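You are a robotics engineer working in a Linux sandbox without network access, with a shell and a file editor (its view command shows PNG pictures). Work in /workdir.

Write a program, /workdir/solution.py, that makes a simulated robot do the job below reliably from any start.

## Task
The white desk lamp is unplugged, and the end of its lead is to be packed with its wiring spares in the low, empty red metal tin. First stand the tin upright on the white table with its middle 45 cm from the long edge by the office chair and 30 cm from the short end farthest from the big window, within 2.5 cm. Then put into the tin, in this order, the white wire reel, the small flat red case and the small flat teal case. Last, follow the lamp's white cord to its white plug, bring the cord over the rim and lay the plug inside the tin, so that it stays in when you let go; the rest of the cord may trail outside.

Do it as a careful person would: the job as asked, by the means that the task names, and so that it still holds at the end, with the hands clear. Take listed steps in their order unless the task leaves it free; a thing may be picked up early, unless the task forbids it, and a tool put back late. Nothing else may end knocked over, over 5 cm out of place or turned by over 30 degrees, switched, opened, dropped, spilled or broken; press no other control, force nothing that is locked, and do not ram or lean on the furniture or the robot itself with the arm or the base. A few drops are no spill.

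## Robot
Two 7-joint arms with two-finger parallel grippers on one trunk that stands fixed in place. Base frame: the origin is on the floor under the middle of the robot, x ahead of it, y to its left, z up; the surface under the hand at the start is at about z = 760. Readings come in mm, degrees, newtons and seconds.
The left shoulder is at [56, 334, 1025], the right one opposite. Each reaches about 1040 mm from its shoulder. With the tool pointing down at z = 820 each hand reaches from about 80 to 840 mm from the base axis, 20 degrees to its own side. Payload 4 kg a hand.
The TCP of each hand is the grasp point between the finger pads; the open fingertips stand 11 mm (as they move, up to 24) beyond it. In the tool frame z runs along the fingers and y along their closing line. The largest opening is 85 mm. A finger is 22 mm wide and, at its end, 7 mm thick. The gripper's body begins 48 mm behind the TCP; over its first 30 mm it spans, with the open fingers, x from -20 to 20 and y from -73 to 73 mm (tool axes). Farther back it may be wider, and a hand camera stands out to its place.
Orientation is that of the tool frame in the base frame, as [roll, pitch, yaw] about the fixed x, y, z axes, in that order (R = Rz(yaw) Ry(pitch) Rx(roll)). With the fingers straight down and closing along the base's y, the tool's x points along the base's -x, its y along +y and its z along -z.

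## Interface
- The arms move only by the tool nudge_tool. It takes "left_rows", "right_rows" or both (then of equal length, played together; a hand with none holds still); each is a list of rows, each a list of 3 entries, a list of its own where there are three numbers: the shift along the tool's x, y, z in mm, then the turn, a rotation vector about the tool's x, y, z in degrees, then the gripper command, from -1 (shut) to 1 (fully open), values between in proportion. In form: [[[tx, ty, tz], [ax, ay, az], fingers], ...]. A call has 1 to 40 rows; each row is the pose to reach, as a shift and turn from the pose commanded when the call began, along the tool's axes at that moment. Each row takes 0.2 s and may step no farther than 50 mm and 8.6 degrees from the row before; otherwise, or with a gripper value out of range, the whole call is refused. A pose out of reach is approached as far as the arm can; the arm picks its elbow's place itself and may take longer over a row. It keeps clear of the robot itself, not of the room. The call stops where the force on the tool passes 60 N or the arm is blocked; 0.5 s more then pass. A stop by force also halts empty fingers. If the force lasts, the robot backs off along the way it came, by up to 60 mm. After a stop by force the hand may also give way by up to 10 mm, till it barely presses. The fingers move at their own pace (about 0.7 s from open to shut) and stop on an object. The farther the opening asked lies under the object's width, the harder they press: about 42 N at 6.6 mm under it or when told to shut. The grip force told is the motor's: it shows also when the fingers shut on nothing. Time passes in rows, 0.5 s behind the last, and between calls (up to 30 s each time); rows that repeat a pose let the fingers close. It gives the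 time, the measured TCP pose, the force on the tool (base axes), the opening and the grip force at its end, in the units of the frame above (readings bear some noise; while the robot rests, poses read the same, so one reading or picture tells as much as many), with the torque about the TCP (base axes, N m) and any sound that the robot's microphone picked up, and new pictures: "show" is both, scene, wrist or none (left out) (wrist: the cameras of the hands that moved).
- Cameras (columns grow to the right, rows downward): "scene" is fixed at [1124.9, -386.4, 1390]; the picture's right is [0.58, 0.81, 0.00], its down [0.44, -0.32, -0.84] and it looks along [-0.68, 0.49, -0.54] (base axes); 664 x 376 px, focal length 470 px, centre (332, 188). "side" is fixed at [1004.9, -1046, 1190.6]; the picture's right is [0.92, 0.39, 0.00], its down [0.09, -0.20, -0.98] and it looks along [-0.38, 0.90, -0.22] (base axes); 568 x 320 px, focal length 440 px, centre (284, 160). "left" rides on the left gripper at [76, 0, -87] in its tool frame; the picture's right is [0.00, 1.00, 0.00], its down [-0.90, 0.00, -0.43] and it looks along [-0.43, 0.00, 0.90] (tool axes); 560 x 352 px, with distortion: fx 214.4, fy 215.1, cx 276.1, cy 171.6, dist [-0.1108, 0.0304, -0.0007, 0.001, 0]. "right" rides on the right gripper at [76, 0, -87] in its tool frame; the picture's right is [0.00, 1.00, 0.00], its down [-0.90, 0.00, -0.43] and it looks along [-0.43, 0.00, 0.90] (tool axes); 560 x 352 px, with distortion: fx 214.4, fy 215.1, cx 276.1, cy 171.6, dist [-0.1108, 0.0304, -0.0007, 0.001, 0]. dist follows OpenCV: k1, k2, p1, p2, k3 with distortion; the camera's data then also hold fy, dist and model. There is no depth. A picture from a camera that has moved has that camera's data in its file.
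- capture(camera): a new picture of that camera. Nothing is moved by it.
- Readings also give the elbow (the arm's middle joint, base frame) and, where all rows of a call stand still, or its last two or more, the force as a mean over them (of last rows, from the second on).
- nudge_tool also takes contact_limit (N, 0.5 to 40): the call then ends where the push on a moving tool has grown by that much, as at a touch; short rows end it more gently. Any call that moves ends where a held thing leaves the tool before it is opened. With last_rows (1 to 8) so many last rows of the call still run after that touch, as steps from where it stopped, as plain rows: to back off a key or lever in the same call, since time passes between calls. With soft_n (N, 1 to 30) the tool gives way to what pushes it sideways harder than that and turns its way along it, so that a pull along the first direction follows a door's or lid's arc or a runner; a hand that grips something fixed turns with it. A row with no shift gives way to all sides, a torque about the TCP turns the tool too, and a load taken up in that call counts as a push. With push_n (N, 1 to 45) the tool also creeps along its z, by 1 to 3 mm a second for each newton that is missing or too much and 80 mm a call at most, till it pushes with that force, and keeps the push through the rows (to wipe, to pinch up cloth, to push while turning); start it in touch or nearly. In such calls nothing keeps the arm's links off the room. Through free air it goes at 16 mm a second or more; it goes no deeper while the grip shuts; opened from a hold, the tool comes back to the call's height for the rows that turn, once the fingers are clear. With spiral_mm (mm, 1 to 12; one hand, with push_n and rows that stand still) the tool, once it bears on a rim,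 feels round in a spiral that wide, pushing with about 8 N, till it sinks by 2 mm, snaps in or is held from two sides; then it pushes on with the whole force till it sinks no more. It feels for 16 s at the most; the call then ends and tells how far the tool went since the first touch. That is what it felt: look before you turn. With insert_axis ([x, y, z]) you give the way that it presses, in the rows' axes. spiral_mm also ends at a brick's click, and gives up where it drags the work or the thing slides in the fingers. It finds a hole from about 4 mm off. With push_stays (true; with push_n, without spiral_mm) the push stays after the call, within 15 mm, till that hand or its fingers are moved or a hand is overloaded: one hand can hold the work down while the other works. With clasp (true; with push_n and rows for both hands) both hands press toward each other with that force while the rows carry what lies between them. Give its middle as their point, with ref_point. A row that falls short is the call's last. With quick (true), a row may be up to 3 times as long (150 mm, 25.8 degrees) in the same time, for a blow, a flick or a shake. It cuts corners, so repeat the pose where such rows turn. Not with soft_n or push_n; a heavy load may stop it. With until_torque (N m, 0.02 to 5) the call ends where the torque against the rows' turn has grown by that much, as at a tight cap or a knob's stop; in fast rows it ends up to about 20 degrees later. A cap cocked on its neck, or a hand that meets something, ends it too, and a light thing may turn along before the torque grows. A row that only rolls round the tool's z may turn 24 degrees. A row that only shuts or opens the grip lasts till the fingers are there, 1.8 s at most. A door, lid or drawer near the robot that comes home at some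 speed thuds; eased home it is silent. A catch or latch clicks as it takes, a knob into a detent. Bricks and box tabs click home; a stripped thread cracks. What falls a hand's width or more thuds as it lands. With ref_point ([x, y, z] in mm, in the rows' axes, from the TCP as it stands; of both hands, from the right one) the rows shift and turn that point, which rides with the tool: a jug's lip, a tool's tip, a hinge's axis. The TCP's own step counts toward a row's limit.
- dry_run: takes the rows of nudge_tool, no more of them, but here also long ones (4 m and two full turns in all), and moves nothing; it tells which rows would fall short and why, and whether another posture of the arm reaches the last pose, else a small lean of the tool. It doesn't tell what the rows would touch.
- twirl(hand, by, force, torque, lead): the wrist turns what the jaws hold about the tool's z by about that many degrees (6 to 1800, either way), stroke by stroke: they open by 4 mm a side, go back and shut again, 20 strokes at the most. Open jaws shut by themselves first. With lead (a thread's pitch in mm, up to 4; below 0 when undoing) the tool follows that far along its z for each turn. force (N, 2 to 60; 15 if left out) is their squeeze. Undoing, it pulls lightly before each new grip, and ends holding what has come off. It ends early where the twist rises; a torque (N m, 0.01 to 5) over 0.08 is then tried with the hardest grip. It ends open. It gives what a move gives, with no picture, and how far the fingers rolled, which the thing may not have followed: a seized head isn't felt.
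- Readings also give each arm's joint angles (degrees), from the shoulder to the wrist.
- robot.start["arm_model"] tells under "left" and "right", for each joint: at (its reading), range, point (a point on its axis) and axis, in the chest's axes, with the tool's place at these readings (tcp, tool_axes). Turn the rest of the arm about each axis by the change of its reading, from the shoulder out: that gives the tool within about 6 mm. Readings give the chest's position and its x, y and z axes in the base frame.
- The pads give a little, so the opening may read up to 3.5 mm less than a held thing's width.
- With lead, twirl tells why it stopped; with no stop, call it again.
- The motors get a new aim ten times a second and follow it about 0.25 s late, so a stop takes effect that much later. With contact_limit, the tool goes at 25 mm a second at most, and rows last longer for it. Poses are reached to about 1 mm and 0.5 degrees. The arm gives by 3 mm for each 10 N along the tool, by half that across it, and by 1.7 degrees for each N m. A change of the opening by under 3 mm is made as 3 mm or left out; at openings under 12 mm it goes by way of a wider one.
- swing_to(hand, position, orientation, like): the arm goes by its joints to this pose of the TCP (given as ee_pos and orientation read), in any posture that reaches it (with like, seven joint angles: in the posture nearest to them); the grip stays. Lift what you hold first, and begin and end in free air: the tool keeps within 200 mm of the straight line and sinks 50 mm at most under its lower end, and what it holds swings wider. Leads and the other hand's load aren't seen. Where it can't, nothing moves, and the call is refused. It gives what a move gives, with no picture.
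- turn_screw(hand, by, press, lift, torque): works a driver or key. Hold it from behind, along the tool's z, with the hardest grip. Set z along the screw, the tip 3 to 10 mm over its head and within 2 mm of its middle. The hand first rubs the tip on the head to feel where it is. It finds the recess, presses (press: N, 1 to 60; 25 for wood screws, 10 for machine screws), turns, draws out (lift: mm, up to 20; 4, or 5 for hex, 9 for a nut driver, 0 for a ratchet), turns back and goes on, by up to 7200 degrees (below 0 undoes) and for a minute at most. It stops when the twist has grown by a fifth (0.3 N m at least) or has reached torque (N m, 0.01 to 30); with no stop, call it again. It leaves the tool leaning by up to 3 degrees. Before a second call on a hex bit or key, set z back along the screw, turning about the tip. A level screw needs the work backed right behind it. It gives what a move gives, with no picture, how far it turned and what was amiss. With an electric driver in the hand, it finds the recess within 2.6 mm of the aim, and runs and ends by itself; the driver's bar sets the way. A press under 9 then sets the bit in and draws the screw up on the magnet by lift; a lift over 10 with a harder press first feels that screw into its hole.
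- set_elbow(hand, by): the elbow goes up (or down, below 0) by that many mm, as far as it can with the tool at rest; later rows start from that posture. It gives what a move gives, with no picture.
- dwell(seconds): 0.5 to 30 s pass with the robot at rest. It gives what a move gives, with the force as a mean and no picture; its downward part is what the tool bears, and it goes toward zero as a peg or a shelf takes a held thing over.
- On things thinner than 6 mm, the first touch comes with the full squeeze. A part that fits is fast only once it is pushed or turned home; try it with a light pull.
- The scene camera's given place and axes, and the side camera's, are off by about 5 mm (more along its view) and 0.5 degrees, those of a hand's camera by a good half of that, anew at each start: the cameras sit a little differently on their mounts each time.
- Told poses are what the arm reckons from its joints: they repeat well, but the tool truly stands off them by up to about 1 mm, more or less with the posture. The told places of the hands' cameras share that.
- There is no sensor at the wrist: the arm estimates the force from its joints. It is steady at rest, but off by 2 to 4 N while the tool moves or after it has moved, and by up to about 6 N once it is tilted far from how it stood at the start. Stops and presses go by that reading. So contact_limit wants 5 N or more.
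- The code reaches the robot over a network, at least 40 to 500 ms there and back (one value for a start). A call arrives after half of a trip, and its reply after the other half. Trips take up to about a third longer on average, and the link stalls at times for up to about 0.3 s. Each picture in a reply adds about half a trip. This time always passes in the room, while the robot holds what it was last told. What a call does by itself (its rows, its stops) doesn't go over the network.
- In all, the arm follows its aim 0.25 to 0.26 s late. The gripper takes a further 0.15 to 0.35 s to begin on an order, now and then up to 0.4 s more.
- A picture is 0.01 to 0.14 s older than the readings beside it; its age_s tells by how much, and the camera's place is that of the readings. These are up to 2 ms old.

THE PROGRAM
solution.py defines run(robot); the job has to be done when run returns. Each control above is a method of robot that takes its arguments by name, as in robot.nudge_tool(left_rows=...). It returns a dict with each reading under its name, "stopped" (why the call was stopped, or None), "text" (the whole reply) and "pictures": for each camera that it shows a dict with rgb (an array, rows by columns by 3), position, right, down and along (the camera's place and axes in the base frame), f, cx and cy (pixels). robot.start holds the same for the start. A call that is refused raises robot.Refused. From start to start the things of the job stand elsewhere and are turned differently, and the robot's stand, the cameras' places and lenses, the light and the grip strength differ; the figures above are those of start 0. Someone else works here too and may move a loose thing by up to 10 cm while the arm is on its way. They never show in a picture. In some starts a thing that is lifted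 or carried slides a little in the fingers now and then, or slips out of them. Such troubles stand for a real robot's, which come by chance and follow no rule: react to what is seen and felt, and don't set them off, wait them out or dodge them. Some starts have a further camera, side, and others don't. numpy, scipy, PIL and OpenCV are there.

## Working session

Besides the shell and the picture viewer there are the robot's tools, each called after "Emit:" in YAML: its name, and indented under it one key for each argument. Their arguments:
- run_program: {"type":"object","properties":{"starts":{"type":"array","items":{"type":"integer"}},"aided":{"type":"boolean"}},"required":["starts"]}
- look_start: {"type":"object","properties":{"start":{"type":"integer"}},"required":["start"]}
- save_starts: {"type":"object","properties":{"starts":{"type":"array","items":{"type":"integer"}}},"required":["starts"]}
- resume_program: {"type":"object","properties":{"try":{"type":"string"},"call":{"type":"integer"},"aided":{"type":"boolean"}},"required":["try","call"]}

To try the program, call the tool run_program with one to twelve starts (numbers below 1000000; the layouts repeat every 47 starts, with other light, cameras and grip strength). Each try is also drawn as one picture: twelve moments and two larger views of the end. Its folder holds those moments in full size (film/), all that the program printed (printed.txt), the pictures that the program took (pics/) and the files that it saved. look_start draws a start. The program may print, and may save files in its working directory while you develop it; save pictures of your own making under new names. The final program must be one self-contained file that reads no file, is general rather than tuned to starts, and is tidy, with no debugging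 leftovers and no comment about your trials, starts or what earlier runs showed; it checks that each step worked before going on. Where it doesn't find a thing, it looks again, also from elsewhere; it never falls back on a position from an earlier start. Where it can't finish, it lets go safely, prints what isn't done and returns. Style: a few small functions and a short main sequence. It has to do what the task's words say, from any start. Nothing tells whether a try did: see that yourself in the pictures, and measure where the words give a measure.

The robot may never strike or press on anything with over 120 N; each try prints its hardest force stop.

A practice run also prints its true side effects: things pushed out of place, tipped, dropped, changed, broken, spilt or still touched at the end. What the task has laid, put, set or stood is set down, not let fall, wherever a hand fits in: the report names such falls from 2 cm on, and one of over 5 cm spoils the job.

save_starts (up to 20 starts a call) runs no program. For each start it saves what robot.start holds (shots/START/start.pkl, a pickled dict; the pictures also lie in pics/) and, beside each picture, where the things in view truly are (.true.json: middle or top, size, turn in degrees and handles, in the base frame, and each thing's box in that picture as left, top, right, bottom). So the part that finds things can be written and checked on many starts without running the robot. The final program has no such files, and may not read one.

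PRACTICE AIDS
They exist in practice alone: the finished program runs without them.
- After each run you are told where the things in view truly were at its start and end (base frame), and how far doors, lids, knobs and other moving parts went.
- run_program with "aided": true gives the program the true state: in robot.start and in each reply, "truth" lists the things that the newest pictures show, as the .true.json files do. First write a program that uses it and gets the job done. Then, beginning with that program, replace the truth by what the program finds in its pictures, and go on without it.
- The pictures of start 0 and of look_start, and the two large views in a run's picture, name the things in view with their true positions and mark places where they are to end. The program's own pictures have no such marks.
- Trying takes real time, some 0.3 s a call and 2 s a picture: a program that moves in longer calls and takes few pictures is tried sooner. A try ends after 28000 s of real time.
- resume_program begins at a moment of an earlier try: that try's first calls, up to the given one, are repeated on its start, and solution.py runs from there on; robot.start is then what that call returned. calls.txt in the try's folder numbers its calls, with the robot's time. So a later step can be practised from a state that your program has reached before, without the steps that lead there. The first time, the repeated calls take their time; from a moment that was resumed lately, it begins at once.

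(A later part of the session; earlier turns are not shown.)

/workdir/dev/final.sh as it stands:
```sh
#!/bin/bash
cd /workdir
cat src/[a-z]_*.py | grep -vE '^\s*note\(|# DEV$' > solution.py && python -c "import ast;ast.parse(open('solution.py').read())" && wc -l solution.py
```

```bash
cd /workdir; sed -n 1010,1521p solution.py
```

```text
    if plan.arm is bench.right:
        bench.travel(bench.right, bench.right.home)


def tin_frame(bench):
    """The tin's place, with x towards the wall by which the spares are stacked."""
    return upright(bench.where("tin").p, bench.left.bearing(bench.goal) - 35)


def check_tin(bench):
    """Look into the tin from above and note where it stands; gives the view."""
    view = bench.look_at(bench.where("tin").p + 40 * UP, 80, 220)
    bench.confirm(view, "tin", 45)
    return view


# ---------------------------------------------------------------- handling the plug

def bare_table(bench, view):
    """The view with all blanked that is known not to be the table, the cord or the plug."""
    rows, columns = view.hidden.shape
    pixels = np.stack(np.meshgrid(np.arange(1.5, columns, 4), np.arange(1.5, rows, 4)), -1)
    floor = view.on_plane(pixels, TABLE)
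    known = ((floor - bench.table.p) @ bench.table.R)[..., :2].min(-1) < 10
    known |= (floor - view.eye) @ view.axes[2] < 0
    for block, height in product(bench.blocks(["plug"]), (0, 20, 40, 60, 80, 100, 140, 180)):
        if height < min(block.pose.p[2] + block.half[2] + 10, view.eye[2]) - TABLE:
            known |= distance_to(block, floor + (view.eye - floor) * height / (view.eye[2] - TABLE)) < 8
    view = copy(view)
    view.hide(cv2.resize(np.uint8(known), (columns, rows), interpolation=cv2.INTER_NEAREST) > 0)
    return view


def likely_plugs(bench, views, centre, radius):
    """The likeliest plugs that lie on the table within the radius of the centre, clear of the other things."""
    places = bench.table.p + np.array(list(product(range(10, 620, 6), range(150, 960, 6), [0]))) @ bench.table.R.T
    places = places[np.linalg.norm((places - centre)[:, :2], axis=1) < radius]
    places = places[np.linalg.norm(places - bench.spot(*CORD_ROOT), axis=1) > (195 if bench.berths else 110)]
    places = places[np.min([distance_to(block, places + 20 * UP) for block in bench.blocks(["plug"])], axis=0) > 12]
    return spot_plug([bare_table(bench, view) for view in views], places, 4) if len(places) else []


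def inspect_plug(bench, place):
    """Look closely round the place from three sides, and note the plug's pose and its cord if it is there."""
    bench.things["plug"] = upright(place, 0)
    views = [bench.look_at(place, 80, 220)]
    for pose, _ in likely_plugs(bench, views, place, 130)[:1]:
        bench.things["plug"] = pose
        views += [bench.look_at(pose.p, 48, 200, aside) for aside in (45, -35)]
        bench.things["plug"], score = fit_plug(views, pose.p)
        if score > KINDS["plug"].sure:
            bench.cord = cord_points(views, bench.things["plug"])
            return True
    del bench.things["plug"]
    return False


def cord_views(bench, aside=0):
    return [bench.look_at(bench.spot(x, y), down, far, aside) for x, y, down, far in CORD_LOOKOUTS]


def find_plug(bench):
    """Look over all that the cord can reach, and take the likeliest plug that also holds up from close by."""
    for aside in (0, -25):
        for pose, _ in likely_plugs(bench, cord_views(bench, aside), bench.spot(*CORD_ROOT), CORD_LENGTH)[:2]:
            if inspect_plug(bench, pose.p):
                return


def inspect_tin(bench):
    """Look into the tin from two sides and from above; note the plug's pose and its cord if it is in it or on it."""
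    bench.things.pop("plug", None)
    views = [bench.look_at(bench.where("tin").p + 60 * UP, 55, 230, aside) for aside in (55, -55)]
    views.append(check_tin(bench))
    plug = fit_plug_at_tin(views, tin_frame(bench))
    if plug:
        bench.things["plug"], bench.cord = plug, cord_points(views, plug)


def at_tin(bench, plug):
    """Whether the plug is in the tin or on its rim."""
    return apart(plug.p, bench.where("tin").p) < (80 if plug.p[2] > TABLE + 45 else 45)


def fresh_plug(bench):
    """The plug's pose, as seen just before it is handled; once it has been carried to the tin, that is checked too."""
    plug, bench.tugged = bench.things.get("plug"), True
    if bench.berths:
        inspect_tin(bench)
        if "plug" in bench.things:
            return bench.things["plug"]
    if plug and not at_tin(bench, plug):
        inspect_plug(bench, plug.p)
    return bench.where("plug")


def confirm_plug(bench, view, name, within):
    """Check that the plug still lies as it was last seen."""
    before = bench.things[name]
    C, _, scores = refine(plug_score([view], before.p), *batch([before] * 4), 2.0, np.eye(3)[:2], UP[None])
    if scores[0] < 0.5 * KINDS[name].sure or apart(C[0], before.p) > within:
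        raise Trouble("the plug isn't as it was last seen")


def cord_strain(bench, plug, targets):
    """By how many degrees the plug at the targets is turned against its springy cord, which swings about the lamp."""
    root = bench.spot(*CORD_ROOT)
    swing = heading_of(targets.p - root) - heading_of(plug.p - root)
    return angle_between(Pose(None, turn("z", swing) @ plug.R), targets)


def plug_skin():
    """Points spread evenly over the plug's body, its sleeve and its pins."""
    around = np.random.default_rng(0).uniform(-1, 1, (6000, 3)) * (PLUG_HALF + 1)
    core = np.clip(around, -PLUG_CORE, PLUG_CORE)
    body = (core + PLUG_BEVEL * unit(around - core))[np.abs(plug_distance(upright((0, 0, 0), 0), around)) < 1]
    sleeve = [circle(4.4 if x < 35 else 2.3, x, 16)[:, [2, 0, 1]] + 2.5 * UP for x in range(21, 44, 2)]
    pins = [circle(2, z, 4)[:, :3] + [0, y, 0] for y in (-9.5, 9.5) for z in range(-31, -12, 3)]
    return np.concatenate([body, *sleeve, *pins])


# A way to hold the plug: the point between the pads, the closing lines, the width, how askew the jaws may come.
Pinch = namedtuple("Pinch", "middle lines width askews cost")
PINCHES = [Pinch((0, 0, 0), turn("z", [0, 180]), 35.4, range(-32, 33, 8), 0),  # by its sides
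           Pinch((0, 0, 0), turn("z", [90, 270]), 39.6, range(-24, 25, 8), 6),  # by its ends
           Pinch((0, 0, 0), turn("x", [90, 270]), 24, range(-24, 25, 12), 4),  # by its faces
           Pinch((35, 0, 2.5), turn("x", range(0, 360, 20)), 8.8, [0], 0)]  # by its sleeve
TIPS = np.array(list(product((-15, -10, -5, 0, 5, 10, 15), [0], (-8, -4, 0, 4, 9))), float)


def under_pads(points, margin):
    """For each place of the fingertips, which of the points (tool axes) the pads sweep over as they shut."""
    return (np.abs(points[:, 0] - TIPS[:, :1]) < 11 + margin) & (points[:, 2] < TIPS[:, 2:] + margin)


def pad_cover(body, half):
    """How much of the plug (tool axes) the emptier pad gets; nothing where a wider part comes between the pads."""
    across = body[:, 1]
    cover = np.minimum(*(under_pads(body, -2) @ (side * across > half - 1.2).astype(float) for side in (-1, 1)))
    return cover * ((under_pads(body, 1) * np.abs(across)).max(1) < half + 1)


def wedging(body):
    """A cost for a body (tool axes) that is wider beside the pads than between them: they may squeeze it out."""
    beside = [across.max() - (under_pads(body, -2) * across).max(1) for across in (body[:, 1], -body[:, 1])]
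    return 3 * np.maximum(np.max(beside, axis=0) - 2.5, 0)


def tangling(cord, half):
    """A cost for cord (tool axes) that the pads would sweep up, or that would run between the knuckles and catch."""
    aside = np.abs(cord[:, 1])
    swept = under_pads(cord, 4) & (aside > max(half - 4, 7)) & (aside < half + 50)
    caught = (aside < half + 25) & (np.abs(cord[:, 0] - TIPS[:, :1]) < 24) & (cord[:, 2] < TIPS[:, 2:] - 34)
    return np.minimum(swept.sum(1) / 2, 30) + np.clip((caught.sum(1) - 8) / 2, 0, 25)


def pinch_entries(arm, plug, pinch, square):
    """The ways in which the arm can come round the plug for a square hold, with their costs.

    The jaws may come askew, as they square the plug when they shut, unless they shut nearly along a diagonal."""
    askews = np.array(list(product(pinch.askews, repeat=2)))
    entries = square @ turn("XZ", *askews.T)
    shares = np.sort(np.abs(entries[:, :, 1]) / PLUG_CORE)
    awry = shares[:, 1] / shares[:, 2] * askews.any(1)
    tools = fingers_at(plug.p + plug.R @ pinch.middle, plug.R @ entries, pinch.width)
    usable = (awry < 0.6) & (tools.R[:, 2, 2] < -0.2) & arm.reaches(tools)
    return zip(entries[usable], (np.hypot(*askews.T) / 6 + 25 * awry ** 2)[usable])


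def plug_grips(bench):
    """Grips on the plug, costed by how much of it the pads get and by the cord in their way."""
    plug, skin = bench.things["plug"], plug_skin()
    solid = plug_distance(upright((0, 0, 0), 0), skin) < 0.5
    for pinch in PINCHES:
        half, body, cord = pinch.width / 2, skin - pinch.middle, (bench.cord - plug.p) @ plug.R - pinch.middle
        for line, rise in product(pinch.lines, range(0, 360, 12)):
            square = line @ turn("y", rise) @ attitude(0, 0)
            holds = [fingers_at(pinch.middle + square @ tip, square, pinch.width) for tip in TIPS]
            hold_costs = pinch.cost + 240 / (pad_cover(body @ square, half) + 2)
            for R, askew in pinch_entries(bench.left, plug, pinch, square):
                spans = (under_pads(body @ R, 1) * np.abs(body @ R[:, 1])).max(1)
                costs = hold_costs + askew + 2 * np.maximum(spans - half - 8, 0) + tangling(cord @ R, half)
                costs += (askew > 0) * wedging(body[solid] @ R)
                for index, play in product(np.nonzero(costs < 60)[0], (10, 22)):
                    entry = fingers_at(pinch.middle + R @ TIPS[index], R, pinch.width)
                    opening = min(6 * round((2 * spans[index] + play) / 6), 84)
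                    yield Grip(entry, holds[index], opening, pinch.width, costs[index] + (22 - play) / 2)


def cord_grips(bench):
    """Grips on the cord where it lies on the table beside the plug, by which that can be towed."""
    plug, low = bench.things["plug"], bench.cord[bench.cord[:, 2] < TABLE + 9, :2]
    for point in np.unique(low, axis=0):
        near = low[np.linalg.norm(low - point, axis=1) < 14]
        if len(near) < 7 or np.ptp(near, axis=0).max() < 15 or apart(near.mean(0), point) > 3:
            continue
        along = heading_of(np.linalg.svd(near - near.mean(0))[2][0])
        for flip, askew, tilt in product((0, 180), range(-45, 46, 15), (40, 50, 60)):
            R = attitude(along + flip + askew, tilt)
            tool = fingers_at([*near.mean(0), TABLE - 2] + 11 * R[:, 0], R, 4)
            if room(bench.left, batch([tool]), 40, [block_of("plug", plug)]) > 0:
                entry, hold = (compose(inverse(plug), shifted(tool, lift * UP)) for lift in (0, 6))
                yield Grip(entry, hold, 40, 4, 38 + abs(askew) / 3)


def plug_spots(bench, plug):
    """Poses in which the plug lies handy, with its cord at ease and off the goal."""
    root = bench.spot(*CORD_ROOT)
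    others = [pose.p for name, pose in bench.things.items() if name != "plug"] + [bench.goal]
    lead, targets = np.clip(apart(plug.p, root) + 15, 310, 320 if bench.berths else 430), []
    for angle, swing in product(range(185, 222, 4), range(-180, 180, 12)):
        place = root + bench.table.R @ turn("z", angle)[:, 0] * lead
        gap = min(apart(place, other) for other in others)
        target = Pose(np.r_[place[:2], min(plug.p[2], TABLE + 32)], turn("z", swing) @ plug.R)
        if gap > 110:
            cost = max(190 - gap, 0) / 5 + apart(place, SHOULDER["left"]) / 15 + cord_strain(bench, plug, target) / 8
            targets.append((target, cost))
    return targets


def fetch_plug(bench):
    """Bring the plug into the open, beside the goal."""
    grips = [*(grip._replace(hold=grip.entry) for grip in plug_grips(bench)), *cord_grips(bench)]
    plan = plan_move(bench, "plug", grips, plug_spots(bench, bench.things["plug"]), [bench.left])
    if plan is None:
        raise Trouble("the hand can't get at the plug")
    take(bench, "plug", plan, leeway=45)
    set_down(bench, plan.arm, plan.target)


# ---------------------------------------------------------------- the steps of the job

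Step = namedtuple("Step", "words action")
TRIES = 10
# For each spare: the height on which it comes to lie, and how far it can lie towards the tin's far wall.
STACK = {"reel": (4, 14), "red case": (24, 14.5), "teal case": (38, 17)}
GAP = -22.0  # the middle of the gap that the stack leaves for the plug
LOWEST = 17  # with a spare held lower than this, the knuckles would wedge in the tin's rim


def survey(bench):
    """Take up the working posture, find the table and the things, and measure the table anew from all the views."""
    bench.right.swing_home()
    bench.left.swing_home()
    for heading in (0, -30, 30, 0):
        bench.table = find_table(bench.views)
        if bench.table:
            break
        bench.left.move(Pose(bench.left.home.p, attitude(heading, 15)))
        bench.views.append(bench.left.look())
    else:
        raise Trouble("the table's corner is not to be seen")
    views = bench.search(["tin", *SPARES])
    along_cord = cord_views(bench)
    bench.table, bench.surveyed = find_table(bench.views + views + along_cord) or bench.table, True
    for pose, score in likely_plugs(bench, along_cord, bench.spot(*CORD_ROOT), CORD_LENGTH)[:1]:
        if score > 0.8 * KINDS["plug"].sure:
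            bench.things["plug"] = pose


def goal_is_bare(bench):
    """Whether neither the plug nor its cord shows where the tin is to stand."""
    view = bench.look_at(bench.goal, 70, 280)
    if apart(bench.where("tin").p, bench.goal) < 170:
        bench.notice(view, "tin")
    rings = np.concatenate([circle(radius, 2, 90) for radius in range(2, 72, 2)])[:, :3] + bench.goal
    hull = view.hull(bench.things["tin"].p + np.r_[circle(60, 60, 16), circle(52, 0, 16)][:, :3])
    rings = rings[[cv2.pointPolygonTest(hull, pixel, False) < 0 for pixel in view.project(rings).tolist()]]
    ridges = sample(cv2.GaussianBlur(view.grey - cordless(view, bench.goal), (0, 0), 0.8), view.project(rings))
    return (ridges > 0.045).sum() < 10


def clear_goal(bench):
    """Move the spares, the plug and its cord off the place where the tin is to stand."""
    for name in SPARES:
        if name in bench.things and apart(bench.things[name].p, bench.goal) < 95:
            fetch_near(bench, name)
    for _ in range(2):
        if apart(bench.where("plug").p, bench.goal) > 150 and goal_is_bare(bench):
            break
        fresh_plug(bench)
        fetch_plug(bench)


def plug_riders(bench):
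    """Blocks for the plug and its sleeve if they are in the tin; moving the tin means checking the plug anew."""
    if bench.berths and "plug" not in bench.things:
        inspect_tin(bench)
    if "plug" not in bench.things or not at_tin(bench, bench.things["plug"]):
        return []
    plug = bench.things.pop("plug")
    bench.packed, bench.mendings = list(SPARES), bench.mendings + 1
    return [block_of("plug", plug), Block(upright(plug.p + 34 * plug.R[:, 0], 0), np.full(3, 9), 9)]


def stand_tin(bench):
    """Stand the tin on the goal, without turning it if anything is in it, and check where it stands."""
    if apart(bench.where("tin").p, bench.goal) > 12:
        riders = plug_riders(bench)
        if not riders:
            clear_goal(bench)
        others = bench.blocks(["tin"])
        grips, yaws = (tin_grips(20, 50), [0]) if bench.packed else (tin_grips(34, 36), range(0, 360, 15))
        targets = [(upright(bench.goal, yaw), 0) for yaw in yaws]
        plan = plan_move(bench, "tin", grips, targets, [bench.left], (others + riders, others))
        if plan is None:
            raise Trouble("the hand can't get at the tin")
        take(bench, "tin", plan)
        set_down(bench, plan.arm, plan.target)
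        bench.things["tin"] = upright(bench.goal, 0)
    check_tin(bench)


def in_tin(bench, x, height):
    """The pose in the tin that far from its middle towards the stack's wall, and that high."""
    return compose(tin_frame(bench), upright((x, 0, height), 0))


def shows_in_tin(bench, name):
    """Whether the spare's colour shows on top of the stack."""
    view, (floor, offset) = check_tin(bench), STACK[name]
    top = in_tin(bench, offset, floor + 2 * KINDS[name].half[2]).p
    rings = top + np.r_[circle(11, 0, 16), circle(16, 0, 16)][:, :3]
    return (sample(view.maps[KINDS[name].tone], view.project(rings)) > 0.15).mean() > 0.35


def plan_packing(bench, name):
    """The steepest grip with which the left hand gets the spare onto the stack, or None."""
    arm, (floor, offset) = bench.left, STACK[name]
    yaws = range(0, 360, 15) if name == "reel" else (0, 180)
    targets = [(compose(in_tin(bench, offset, floor), upright((0, 0, 0), yaw)), 0) for yaw in yaws]
    blocks, above = (bench.blocks([name]), bench.blocks([name, "tin"])), in_tin(bench, offset, 85)
    tilts = [tilt for tilt in range(11, 35)
             if arm.reaches(compose(above, fingers_at((-7, 0, 6), attitude(0, tilt), 50)))]
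    plans = (plan_move(bench, name, spare_grips(name, [tilt]), targets, [arm], blocks) for tilt in tilts[:13:4] or [35])
    return next(filter(None, plans), None)


def lower_spare(bench, name, plan):
    """Bring the held spare over the tin, lower it onto the stack and let go."""
    def held_at(x, height):
        return compose(in_tin(bench, x, height), hold)

    arm, (floor, offset) = plan.arm, STACK[name]
    hold = compose(upright((0, 0, 0), -heading_of(plan.grip.hold.R[:, 0])), plan.grip.hold)
    bench.travel(arm, held_at(10, 80))
    bench.confirm(arm.look(), "tin", 12)
    arm.move(held_at(10, 70))
    short = arm.feel(held_at(11, 58), held_at(offset, floor + 14), held_at(offset, max(floor + 1.5, LOWEST)))
    if short > 15:
        arm.move(held_at(10, 85), step=10)
        raise Trouble(f"the {name} doesn't go down into the tin")
    if short > 1.5:
        arm.move(shifted(arm.pose, 1.5 * UP))
    let_go(arm, 4.5)


def pack(bench, name):
    """Lay a spare on the stack by the tin's far wall, which leaves a gap for the plug on the near side."""
    if name in bench.things or not shows_in_tin(bench, name):
        plan = plan_packing(bench, name)
        if plan is None:
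            fetch_near(bench, name)
            plan = plan_packing(bench, name)
        if plan is None:
            raise Trouble(f"the left hand can't get at the {name}")
        take(bench, name, plan)
        lower_spare(bench, name, plan)
        if not shows_in_tin(bench, name):
            raise Trouble(f"the {name} doesn't show in the tin")
    bench.packed.append(name)


def berth_heights(R):
    """How high the plug's middle comes to lie in the gap beside the stack, for each way it is turned in the tin."""
    x, y, z = np.moveaxis(plug_skin()[::4] @ R.transpose(0, 2, 1) + [GAP, 0, 0], -1, 0)
    wall, stack = np.clip((np.hypot(x, y) - 38) / 0.115, 20, 60), np.clip(52 + 8 * (x + 3), 20, 52)
    return (np.maximum(wall, stack) - z).max(1)


def plug_berths(bench, plug):
    """Poses in which to let the plug go in the gap, costed by its height and by the strain and pull on its cord."""
    R = turn("ZYX", *np.array(list(product(range(0, 360, 15), range(0, -91, -15), range(0, 360, 15)))).T)
    heights, R = np.maximum(berth_heights(R), [[56], [64]]).ravel(), np.tile(R, (2, 1, 1))
    berths = compose(tin_frame(bench), Pose((heights[:, None] + 3) * UP + [GAP, 0, 0], R))
    costs = (1.5 + bench.layings) * (plug_middle(berths)[:, 2] - TABLE - 49) + cord_strain(bench, plug, berths) / 6
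    costs += np.maximum(bench.lead(berths) - 366, 0) / 2.5 + 6 * (berths.R[:, 2, 0] < 0.1)
    costs += sum(np.maximum(60 - angle_between(tried, berths), 0) / 3 for tried in bench.berths)
    return [(Pose(berths.p[i], berths.R[i]), costs[i]) for i in np.argsort(costs)[:2500]]


def seated(bench):
    """Whether the plug was last seen down in the tin; once it has been laid thrice, it may stand out of it a little."""
    if "plug" not in bench.things:
        return False
    middle = plug_middle(bench.things["plug"])
    return apart(middle, bench.where("tin").p) < 34 and middle[2] < TABLE + (62 if bench.layings < 3 else 70)


def plan_laying(bench):
    """A grip and a berth for the plug; if it is taken off the tin, the fingers come and shut above the rim."""
    def shuts_freely(grip):
        entry = batch([compose(plug, grip.entry)])
        return all(room(bench.left, entry, gap, [wall]) > -3 for gap in np.linspace(grip.width, grip.opening, 4))

    plug, (floor, offset) = bench.things["plug"], STACK["teal case"]
    tin, others, grips = block_of("tin", tin_frame(bench)), bench.blocks(["plug", "tin"]), plug_grips(bench)
    wall = tin._replace(hollow=True)
    if at_tin(bench, plug):
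        tin, grips = tin._replace(half=np.array([80, 80, 30]), rounding=80), filter(shuts_freely, grips)
    blocks = others + [tin], others + [block_of("teal case", in_tin(bench, offset, floor)), wall]
    return plan_move(bench, "plug", grips, plug_berths(bench, plug), [bench.left], blocks)


def lower_plug(bench, plan):
    """Bring the held plug over the rim, lower it into the gap beside the stack and let go."""
    def over_gap(height):
        return compose(Pose(in_tin(bench, GAP, height).p, plan.target.R), plan.grip.hold)

    arm, height = plan.arm, berth_heights((tin_frame(bench).R.T @ plan.target.R)[None])[0]
    bench.berths.append(plan.target)
    bench.travel(arm, over_gap(108))
    bench.confirm(arm.look(), "tin", 25, shown=0.5)
    arm.move(over_gap(102))
    short = arm.feel(over_gap(max(height - 4, 48)))
    if arm.pose.p[2] > over_gap(80).p[2]:
        arm.move(over_gap(108))
        raise Trouble("the plug doesn't go down into the tin")
    if short > 1.5:
        arm.move(shifted(arm.pose, 1.5 * UP))
    bench.layings += 1
    let_go(arm, 8)


def lay_plug(bench):
    """Lay the plug into the tin, and check that it has stayed down in it."""
    plug = fresh_plug(bench)
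    if not seated(bench):
        plan = plan_laying(bench)
        if not at_tin(bench, plug) and (plan is None or (plan.mark < -32 and apart(plug.p, SHOULDER["left"]) > 850)):
            fetch_plug(bench)
            fresh_plug(bench)
            plan = plan_laying(bench)
        if plan is None:
            bench.layings += at_tin(bench, plug)
            raise Trouble("there is no good grip on the plug")
        take(bench, "plug", plan, leeway=7.5)
        if abs(plan.arm.opening - plan.grip.width) > 6:
            raise Trouble("the plug lies askew in the fingers")
        lower_plug(bench, plan)
        inspect_tin(bench)
    if not seated(bench):
        raise Trouble("the plug doesn't lie down in the tin")
    bench.packed.append("plug")


def recover(bench):
    """After a mishap: set down what a hand still holds, and draw the hands back."""
    for arm in (bench.left, bench.right):
        if arm.load:
            name = arm.load.name
            held = compose(arm.pose, arm.load.pose)
            below = Pose(np.r_[held.p[:2], TABLE + 22 * (name == "plug")], held.R)
            targets = [(below, 60)] + (plug_spots(bench, below) if name == "plug" else free_spots(bench, name))
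            marks = ease(arm, compose(batch(pose for pose, _ in targets), inverse(arm.load.pose)), 60, bench.blocks())
            set_down(bench, arm, targets[(marks - [cost for _, cost in targets]).argmax()][0])
        elif arm.pose.p[2] < TABLE + 70 and arm.pose.R[2, 2] < -0.3:
            arm.move(backed(arm.pose, 55), step=15)
    if bench.surveyed and apart(bench.right.pose.p, bench.right.home.p) > 20:
        bench.travel(bench.right, bench.right.home)


def next_step(bench):
    """The first part of the job that is still to do, or None."""
    if not bench.surveyed:
        return Step("finding the table and the things", survey)
    tolerance = 21 if bench.mendings else 17 if bench.layings else 14
    if "tin" not in bench.things or apart(bench.things["tin"].p, bench.goal) > tolerance:
        return Step("standing the tin at its place", stand_tin)
    for name in SPARES:
        if name not in bench.packed:
            return Step(f"putting the {name} into the tin", partial(pack, name=name))
    if "plug" not in bench.packed:
        return Step("laying the plug into the tin", lay_plug)
    return None


def withdraw(bench):
    if bench.table:
        bench.travel(bench.left, bench.left.home)


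def attempt(robot, bench, step):
    """Try a step with empty hands; tells whether it went through."""
    try:
        recover(bench)
        step.action(bench)
    except (Trouble, robot.Refused) as trouble:
        print(f"Trouble in {step.words}: {trouble}.")
        return False
    return True


def run(robot):
    bench, tries = Bench(robot), Counter()
    while (step := next_step(bench)) and tries[step.words] < TRIES:
        tries[step.words] += 1
        attempt(robot, bench, step)
    for _ in range(TRIES):
        if attempt(robot, bench, Step("taking the hands away", withdraw)):
            break
    print(f"Not done: {step.words}, and what follows it." if step else "The tin stands at its place, packed.")
```

```bash
cd /workdir/dev; cat lampt.py; ls ../runs | tail -15; python lampt.py '052_*' 2>&1 | tail -15; cat n.sh; cat show.py
```

```text
import pickle,sys,glob,numpy as np
for pat in sys.argv[1:]:
  for d in sorted(glob.glob('/workdir/runs/'+pat)):
    L=pickle.load(open(d+'/log.pkl','rb')); c0=None; last=None; s=''
    for n,w,o in L:
        for t in o.get('truth') or []:
            if t['name']=='desk lamp':
                c=np.array(t['centre'][:2]); 
                if c0 is None: c0=c
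                v=(round(t['yaw']+45),round(np.linalg.norm(c-c0)))
                if last is None or abs(v[0]-last[0])>2 or abs(v[1]-last[1])>4: s+=f" | {n} {w.split('>')[-2] if 'look_at' not in w else w.split('>')[-3]} {v}" if last else ''; last=v
    print(d[-12:],'L%d'%(int(d.split('start')[1])%47),s)
049_start430
050_start381
051_start387
052_start705
052_start706
052_start708
052_start717
052_start718
052_start719
052_start725
052_start727
052_start732
052_start735
052_start736
052_start740
052_start705 L0 
052_start706 L1 
052_start708 L3 
052_start717 L12 
052_start718 L13  | 224 lower_plug (22, 28) | 234 inspect_tin (30, 39)
052_start719 L14  | 157 lower_plug (9, 11)
052_start725 L20 
052_start727 L22 
052_start732 L27 
052_start735 L30  | 176 lower_plug (14, 19)
052_start736 L31  | 163 lower_plug (15, 20)
052_start740 L35 
#!/bin/bash
# compact notes: n.sh run from to
sed -e 's/_run_module_as_main>_run_code>//; s/_run>//; s/g>//g; s/>follow//; s/; the commanded pose.*//; s/the force on the tool changed by as much as was asked/touch/' /workdir/runs/$1/notes.txt | grep -v ' pic ' | sed -n "${2:-1},${3:-999}p" | cut -c1-215
import sys,pickle,glob
from common import *
ims=[]
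for a in sys.argv[2:]:
    run,ns=a.split(':'); L={n:(w,o) for n,w,o in pickle.load(open(glob.glob(f'/workdir/runs/{run}')[0]+'/log.pkl','rb'))}
    for n in ns.split(','):
        n=list(L)[int(n)] if int(n)<0 else int(n)
        for k,p in L[n][1]['pictures'].items():
            ims.append(lab(p['rgb'],f'{run[-7:]} {n} {k}'))
sheet(ims,int(sys.argv[1]),'/workdir/tmp/a.png')
```

```bash
cd /workdir/dev; bash n.sh 052_718 | cut -c1-200 | tail -50
```

```text
sed: can't read /workdir/runs/052_718/notes.txt: No such file or directory
```

```bash
cd /workdir/dev; bash n.sh 052_start718 | grep -n -E "plan|in tin|Trouble|short|plug" | grep -v "travel" | cut -c1-220 | tail -40; tail -8 ../runs/052_start718/printed.txt | cut -c1-250; ls ../runs/052_start718
```

```text
182:>> plan_move teal case
183:   plan ('left', 72, 1.0, [319.0, 450.0, 38.0], 'mark', 24.5) 
197:short 2.4
204:   in tin: reel [14, 0, 14] t0 red case [13, 0, 31] t0 teal case [16, -1, 45] t0 plug [-174, 412, 21] t1 tin-goal [0.3 0.7] tilt 0
206:>> lay_plug
212:   plug [181.9 882.2  30.5] boot 207.2 pitch 13.9 roll -11.0 up 1.0 score 197.1 err [-0.3  2.1  0.5] 0.4 tilt 1
213:>> plan_move plug
214:   plan ('left', 18, 49.3, [280.0, 455.0, 59.0], 'mark', -116.7) sleeve askew 0 tip 22,-18 tilt 67 lean 67 twist 107 gap -2 BERTH yaw 45 dip 75 roll 30 tilt 30 lean 7 twist 16 strain 151
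215:>> fetch_plug
216:>> plan_move plug
217:   plan ('left', 60, 58.7, [152.0, 684.0, 30.0], 'mark', -150.1) face askew 0 tip -10,-8 tilt 64 lean -64 twist 66 gap 8 strain 1
222:confirm_plug 2.4 [-0.7 -2.3  0. ]
244:   plug [158.2 685.7  29.8] boot -88.0 pitch -25.2 roll 5.7 up 0.9 score 212.1 err [-1.5  2.3  1.2] 8.3 tilt 40
245:>> plan_move plug
246:   plan ('left', 72, 19.5, [280.0, 455.0, 62.0], 'mark', -25.6) side askew 32 tip 5,9 tilt 14 lean -12 twist 104 gap 30 BERTH yaw 0 dip 15 roll 0 tilt 27 lean 0 twist 36 strain 55
249:confirm_plug 2.2 [-2.2 -4.4  0. ]
255:TROUBLE the grip on the plug is 27 mm wide
257:>> lay_plug
258:>> find_plug
275:   plug [171.  693.8  21.9] boot -72.8 pitch -1.1 roll 68.4 up 0.4 score 203.6 err [1.7 0.6 0.4] -0.5 tilt 70
276:>> plan_move plug
277:   plan ('left', 30, 22.1, [280.0, 455.0, 64.0], 'mark', -33.2) sleeve askew 0 tip 35,9 tilt 30 lean -28 twist 124 gap 30 BERTH yaw -0 dip 30 roll 30 tilt 43 lean 9 twist 33 strain 49
280:confirm_plug 1.7 [-2.5 -2.3  0. ]
291:short 9.3 predicted 60.5
307:   in tin: reel [12, 0, 14] t0 red case [9, -1, 31] t0 teal case [11, -4, 45] t0 plug [-90, 9, 20] t90 tin-goal [-0.7  2.7] tilt 0
308:   plug in tin [-65.6  -9.3  54. ] body [-68.   -7.9  63.1] cord [-0.1  1.  -0.2] top [-0.3  0.1  1. ] 43.1 white [93.1]
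309:   plug in tin [59.7 32.2 61.3] body [54.3 32.8 69.1] cord [-0.3  0.9 -0.3] top [-0.6  0.1  0.8] 58.1 white [100.]
310:TROUBLE the plug doesn't lie down in the tin
311:>> lay_plug
324:   in tin: reel [12, 0, 14] t0 red case [9, -1, 31] t0 teal case [11, -4, 45] t0 plug [-90, 9, 20] t90 tin-goal [-0.7  2.7] tilt 0
325:   plug in tin [-67.7 -23.9  55.7] body [-59.  -20.2  56. ] cord [-0.2  0.5 -0.9] top [0.9 0.4 0. ] 40.6 white [100.]
326:   plug in tin [52.4 41.  64.1] body [51.1 35.4 71.6] cord [ 0.7 -0.6 -0.4] top [-0.1 -0.6  0.8] 58.1 white [100.]
327:>> find_plug
347:   plug [200.4 467.8  22.2] boot -111.8 pitch 88.2 roll 1.3 up -0.0 score 250.2 err [-0.2 -0.3  2.4] -2.0 tilt 90
348:>> plan_move plug
349:   plan ('left', 60, 9.3, [276.0, 456.0, 59.0], 'mark', -30.0) side askew 8 tip -5,0 tilt 55 lean 5 twist 0 gap 30 BERTH yaw 75 dip 45 roll 0 tilt 9 lean 0 twist 39 strain 59
354:confirm_plug 1.8 [-0.4 -0.2  0. ]
366:short 25.5 predicted 56.2
382:   in tin: reel [13, -3, 14] t0 red case [11, -2, 31] t0 teal case [16, -4, 45] t0 plug [-18, 10, 58] t49 tin-goal [-2.7  4.7] tilt 0
383:   plug in tin [-18.6   9.3  60.1] body [-20.4   2.2  66.2] cord [0.5 0.5 0.7] top [-0.2 -0.7  0.6] 185.2 white [100.]
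Trouble in putting the reel into the tin: the reel isn't as it was last seen.
Trouble in putting the reel into the tin: the reel left the fingers.
Trouble in putting the reel into the tin: the reel isn't as it was last seen.
Trouble in putting the reel into the tin: the reel left the fingers.
Trouble in laying the plug into the tin: the grip on the plug is 27 mm wide.
Trouble in laying the plug into the tin: the plug doesn't lie down in the tin.
The tin stands at its place, packed.
END plug [-18, 10, 58] t49 lamp 30.0 layings 2
calls.txt
film
film.png
log.pkl
notes.txt
pics
printed.txt
solution.py
```

View /workdir/runs/052_start718/film.png

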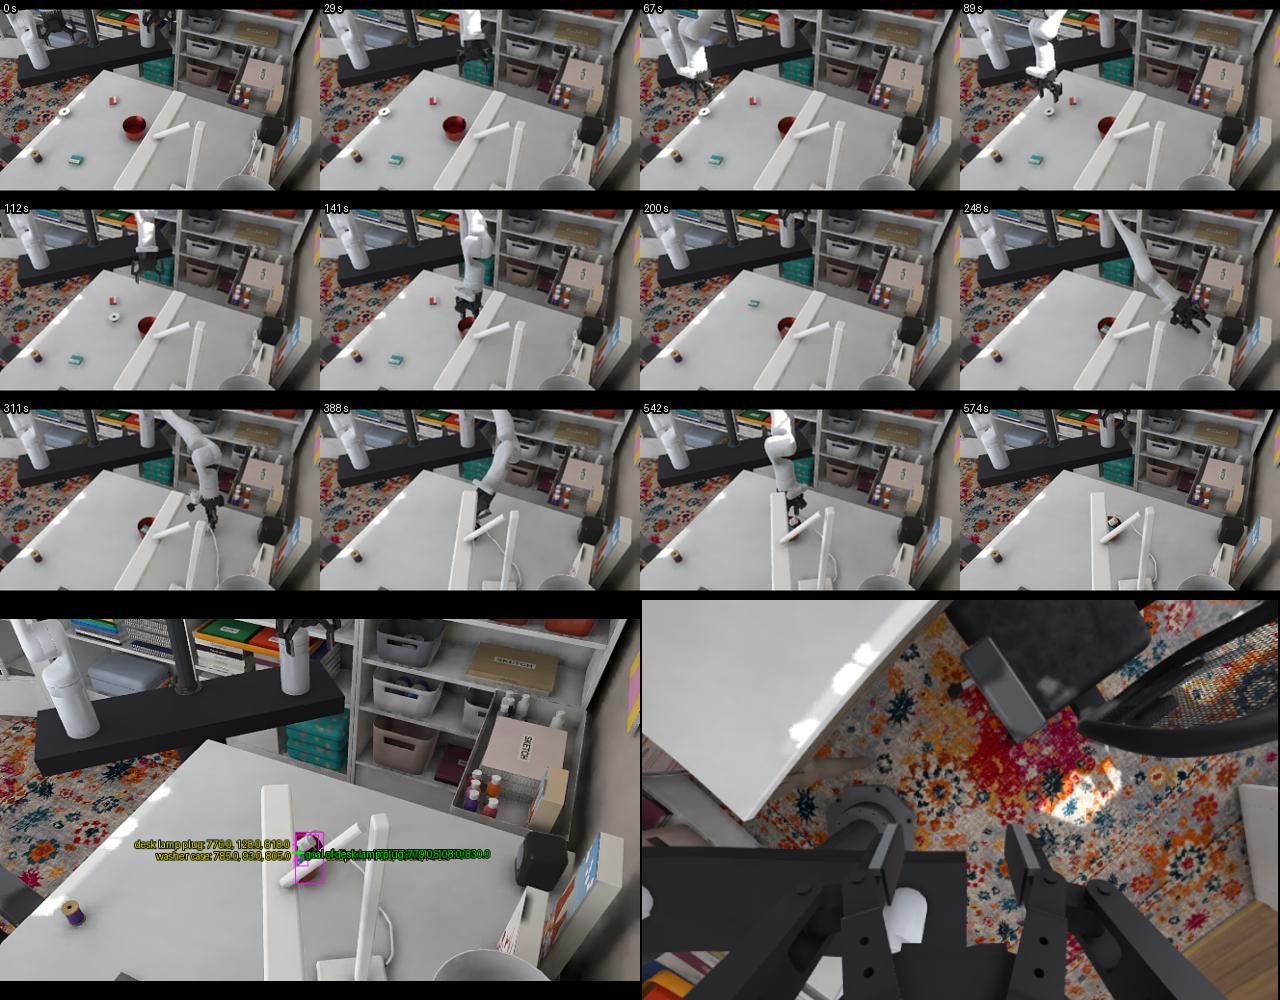

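```bash
cd /workdir/dev; bash n.sh 052_start718 276 310 | cut -c1-200
```

```text
>> plan_move plug
   plan ('left', 30, 22.1, [280.0, 455.0, 64.0], 'mark', -33.2) sleeve askew 0 tip 35,9 tilt 30 lean -28 twist 124 gap 30 BERTH yaw -0 dip 30 roll 30 tilt 43 lean 9 twist 33 strain 49
213 lay_plutake>travel>move l t 364.3 [818.3, 369.9, 900.2] [-151.1, -9.5, -123.4] F [-0.8, 1.1, 0.2] w 85.1 0.2 [-20, 63, -22, 39, -8, 65, 136] 1219  
214 lay_plutake>travel>move l t 365.3 [817.7, 370.8, 855.8] [-151.3, -9.2, -123.9] F [-0.5, 1.5, 0.4] w 85.1 0.0 [-20, 65, -20, 43, -10, 60, 139] 1205  
confirm_plug 1.7 [-2.5 -2.3  0. ]
216 attempt>lay_plutake>grip l t 367.4 [817.5, 370.7, 856.4] [-151.4, -9.1, -123.8] F [-1.0, 1.8, -0.2] w 30.0 0.1 [-20, 65, -20, 43, -10, 60, 139] 1205  
217 attempt>lay_plutake>move l t 368.2 [826.3, 360.8, 837.1] [-151.0, -9.6, -123.5] F [0.3, 1.0, -0.3] w 30.0 0.0 [-19, 67, -20, 41, -10, 59, 138] 1190  
218 attempt>lay_plutake>feel l t 370.6 [837.8, 344.5, 797.8] [-151.0, -9.7, -123.5] F [-0.2, 1.2, 0.3] w 30.0 0.1 [-17, 71, -20, 39, -10, 56, 138] 1161  
220 attempt>lay_plutake>grip l t 372.3 [837.9, 344.3, 797.8] [-151.1, -9.3, -123.6] F [0.6, 0.4, 1.0] w 10.4 44.6 [-17, 71, -20, 40, -9, 56, 138] 1163  
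221 attempt>lay_plutake>move l t 374.3 [838.7, 344.4, 843.4] [-151.2, -9.3, -123.6] F [1.9, 0.0, -2.0] w 10.4 44.4 [-16, 68, -20, 37, -9, 61, 136] 1182  
222 lay_plulower_plutravel>move l t 376.9 [838.2, 344.3, 899.1] [-151.2, -9.3, -123.6] F [0.6, 0.4, -2.4] w 10.4 45.2 [-16, 66, -20, 32, -9, 68, 133] 1200  
223 lay_plulower_plutravel>move l t 384.5 [783.1, 110.5, 904.1] [168.2, -41.9, -49.6] F [1.3, 2.7, -1.0] w 10.4 44.7 [-6, 58, -19, 56, -30, 51, 68] 1246  
   fit tin 1 85 [783.4 103.1] err [ 1.4 -0.9] -0.0
225 attempt>lay_plulower_plumove l t 385.8 [781.1, 109.2, 896.2] [168.3, -41.9, -49.9] F [2.3, 2.5, -1.4] w 10.4 45.1 [-6, 59, -19, 57, -30, 50, 69] 1244  
226 attempt>lay_plulower_plufeel l t 388.5 [781.9, 109.0, 860.1] [168.3, -41.8, -49.8] F [-0.5, 1.8, 0.4] w 10.4 44.8 [-5, 62, -19, 58, -32, 47, 72] 1228 stopped in row 10 (left hand): touch
short 9.3 predicted 60.5
228 attempt>lay_plulower_plumove l t 390.3 [781.2, 108.6, 861.5] [168.3, -41.9, -49.8] F [0.2, 1.5, -0.9] w 10.4 44.3 [-6, 61, -19, 58, -32, 47, 72] 1229  
229 attempt>lay_plulower_plulet_go>grip l t 391.7 [781.2, 108.7, 861.6] [168.3, -41.9, -49.8] F [-0.2, 0.9, 0.3] w 19.3 0.0 [-6, 61, -19, 58, -32, 47, 72] 1229  
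230 lay_plulower_plulet_go>move l t 394.3 [755.1, 172.3, 934.6] [168.3, -42.0, -49.9] F [2.0, 1.8, -0.3] w 19.3 1.2 [-12, 53, -20, 63, -31, 53, 73] 1281  
>> inspect_tin
231 inspect_tin>look_at>travel>move l t 396.6 [731.6, 108.9, 917.0] [-179.8, -24.7, -18.7] F [1.4, 0.5, 0.1] w 85.1 0.0 [26, 44, 16, 71, -17, 42, 12] 1325  
232 inspect_tin>look_at>travel>move l t 399.2 [709.0, 45.8, 899.0] [179.4, -60.7, 38.3] F [1.6, 0.4, -0.9] w 85.1 0.0 [73, 80, 78, 66, -18, 50, -73] 1095  
233 lay_pluinspect_tin>look_at>travel>raise_elbow l t 403.1 [709.3, 46.3, 899.1] [179.5, -60.6, 38.0] F [0.9, 0.0, -1.1] w 85.1 0.0 [47, 61, 4, 64, 65, 67, -118] 1231  
235 inspect_tin>look_at>travel>move l t 406.4 [731.6, 119.3, 898.6] [-179.8, -25.0, -18.1] F [-0.3, -0.7, -0.8] w 85.1 0.2 [-6, 55, -52, 72, 57, 51, -34] 1270  
236 lay_pluinspect_tin>look_at>travel>raise_elbow l t 409.3 [731.9, 119.1, 898.9] [-179.9, -25.0, -18.0] F [0.3, 0.8, 0.6] w 85.1 0.0 [16, 45, -2, 73, 2, 38, -1] 1325  
237 inspect_tin>look_at>travel>move l t 411.9 [755.8, 193.1, 900.0] [-179.8, -60.2, -72.6] F [-0.2, 1.4, 0.4] w 85.1 0.0 [-34, 77, -66, 62, 4, 48, 83] 1124  
238 lay_pluinspect_tin>look_at>travel>raise_elbow l t 415.5 [755.7, 191.9, 900.1] [179.6, -60.3, -72.2] F [0.1, 1.9, 0.4] w 85.1 0.0 [-10, 61, 1, 64, -69, 70, 118] 1231  
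>> check_tin
240 check_tin>look_at>travel>move l t 418.6 [718.1, 125.8, 906.1] [179.8, -25.9, -17.3] F [0.1, 0.0, 0.0] w 85.1 0.0 [44, 50, 53, 79, -57, 49, 38] 1293  
241 inspect_tin>check_tin>look_at>travel>raise_elbow l t 421.1 [717.9, 125.2, 905.2] [180.0, -25.8, -17.7] F [0.0, 0.5, -0.2] w 85.1 0.1 [23, 42, 11, 78, -13, 36, 10] 1337  
   fit tin 1 121 [782.2 107.1] err [1.2 1.1] 0.0
   in tin: reel [12, 0, 14] t0 red case [9, -1, 31] t0 teal case [11, -4, 45] t0 plug [-90, 9, 20] t90 tin-goal [-0.7  2.7] tilt 0
   plug in tin [-65.6  -9.3  54. ] body [-68.   -7.9  63.1] cord [-0.1  1.  -0.2] top [-0.3  0.1  1. ] 43.1 white [93.1]
   plug in tin [59.7 32.2 61.3] body [54.3 32.8 69.1] cord [-0.3  0.9 -0.3] top [-0.6  0.1  0.8] 58.1 white [100.]
TROUBLE the plug doesn't lie down in the tin
```

```bash
cd /workdir; bash dev/final.sh; cp solution.py dev/bak/final_053.py; md5sum solution.py
```

```text
1521 solution.py
412802c852bd0950435b8280541b391d  solution.py
```

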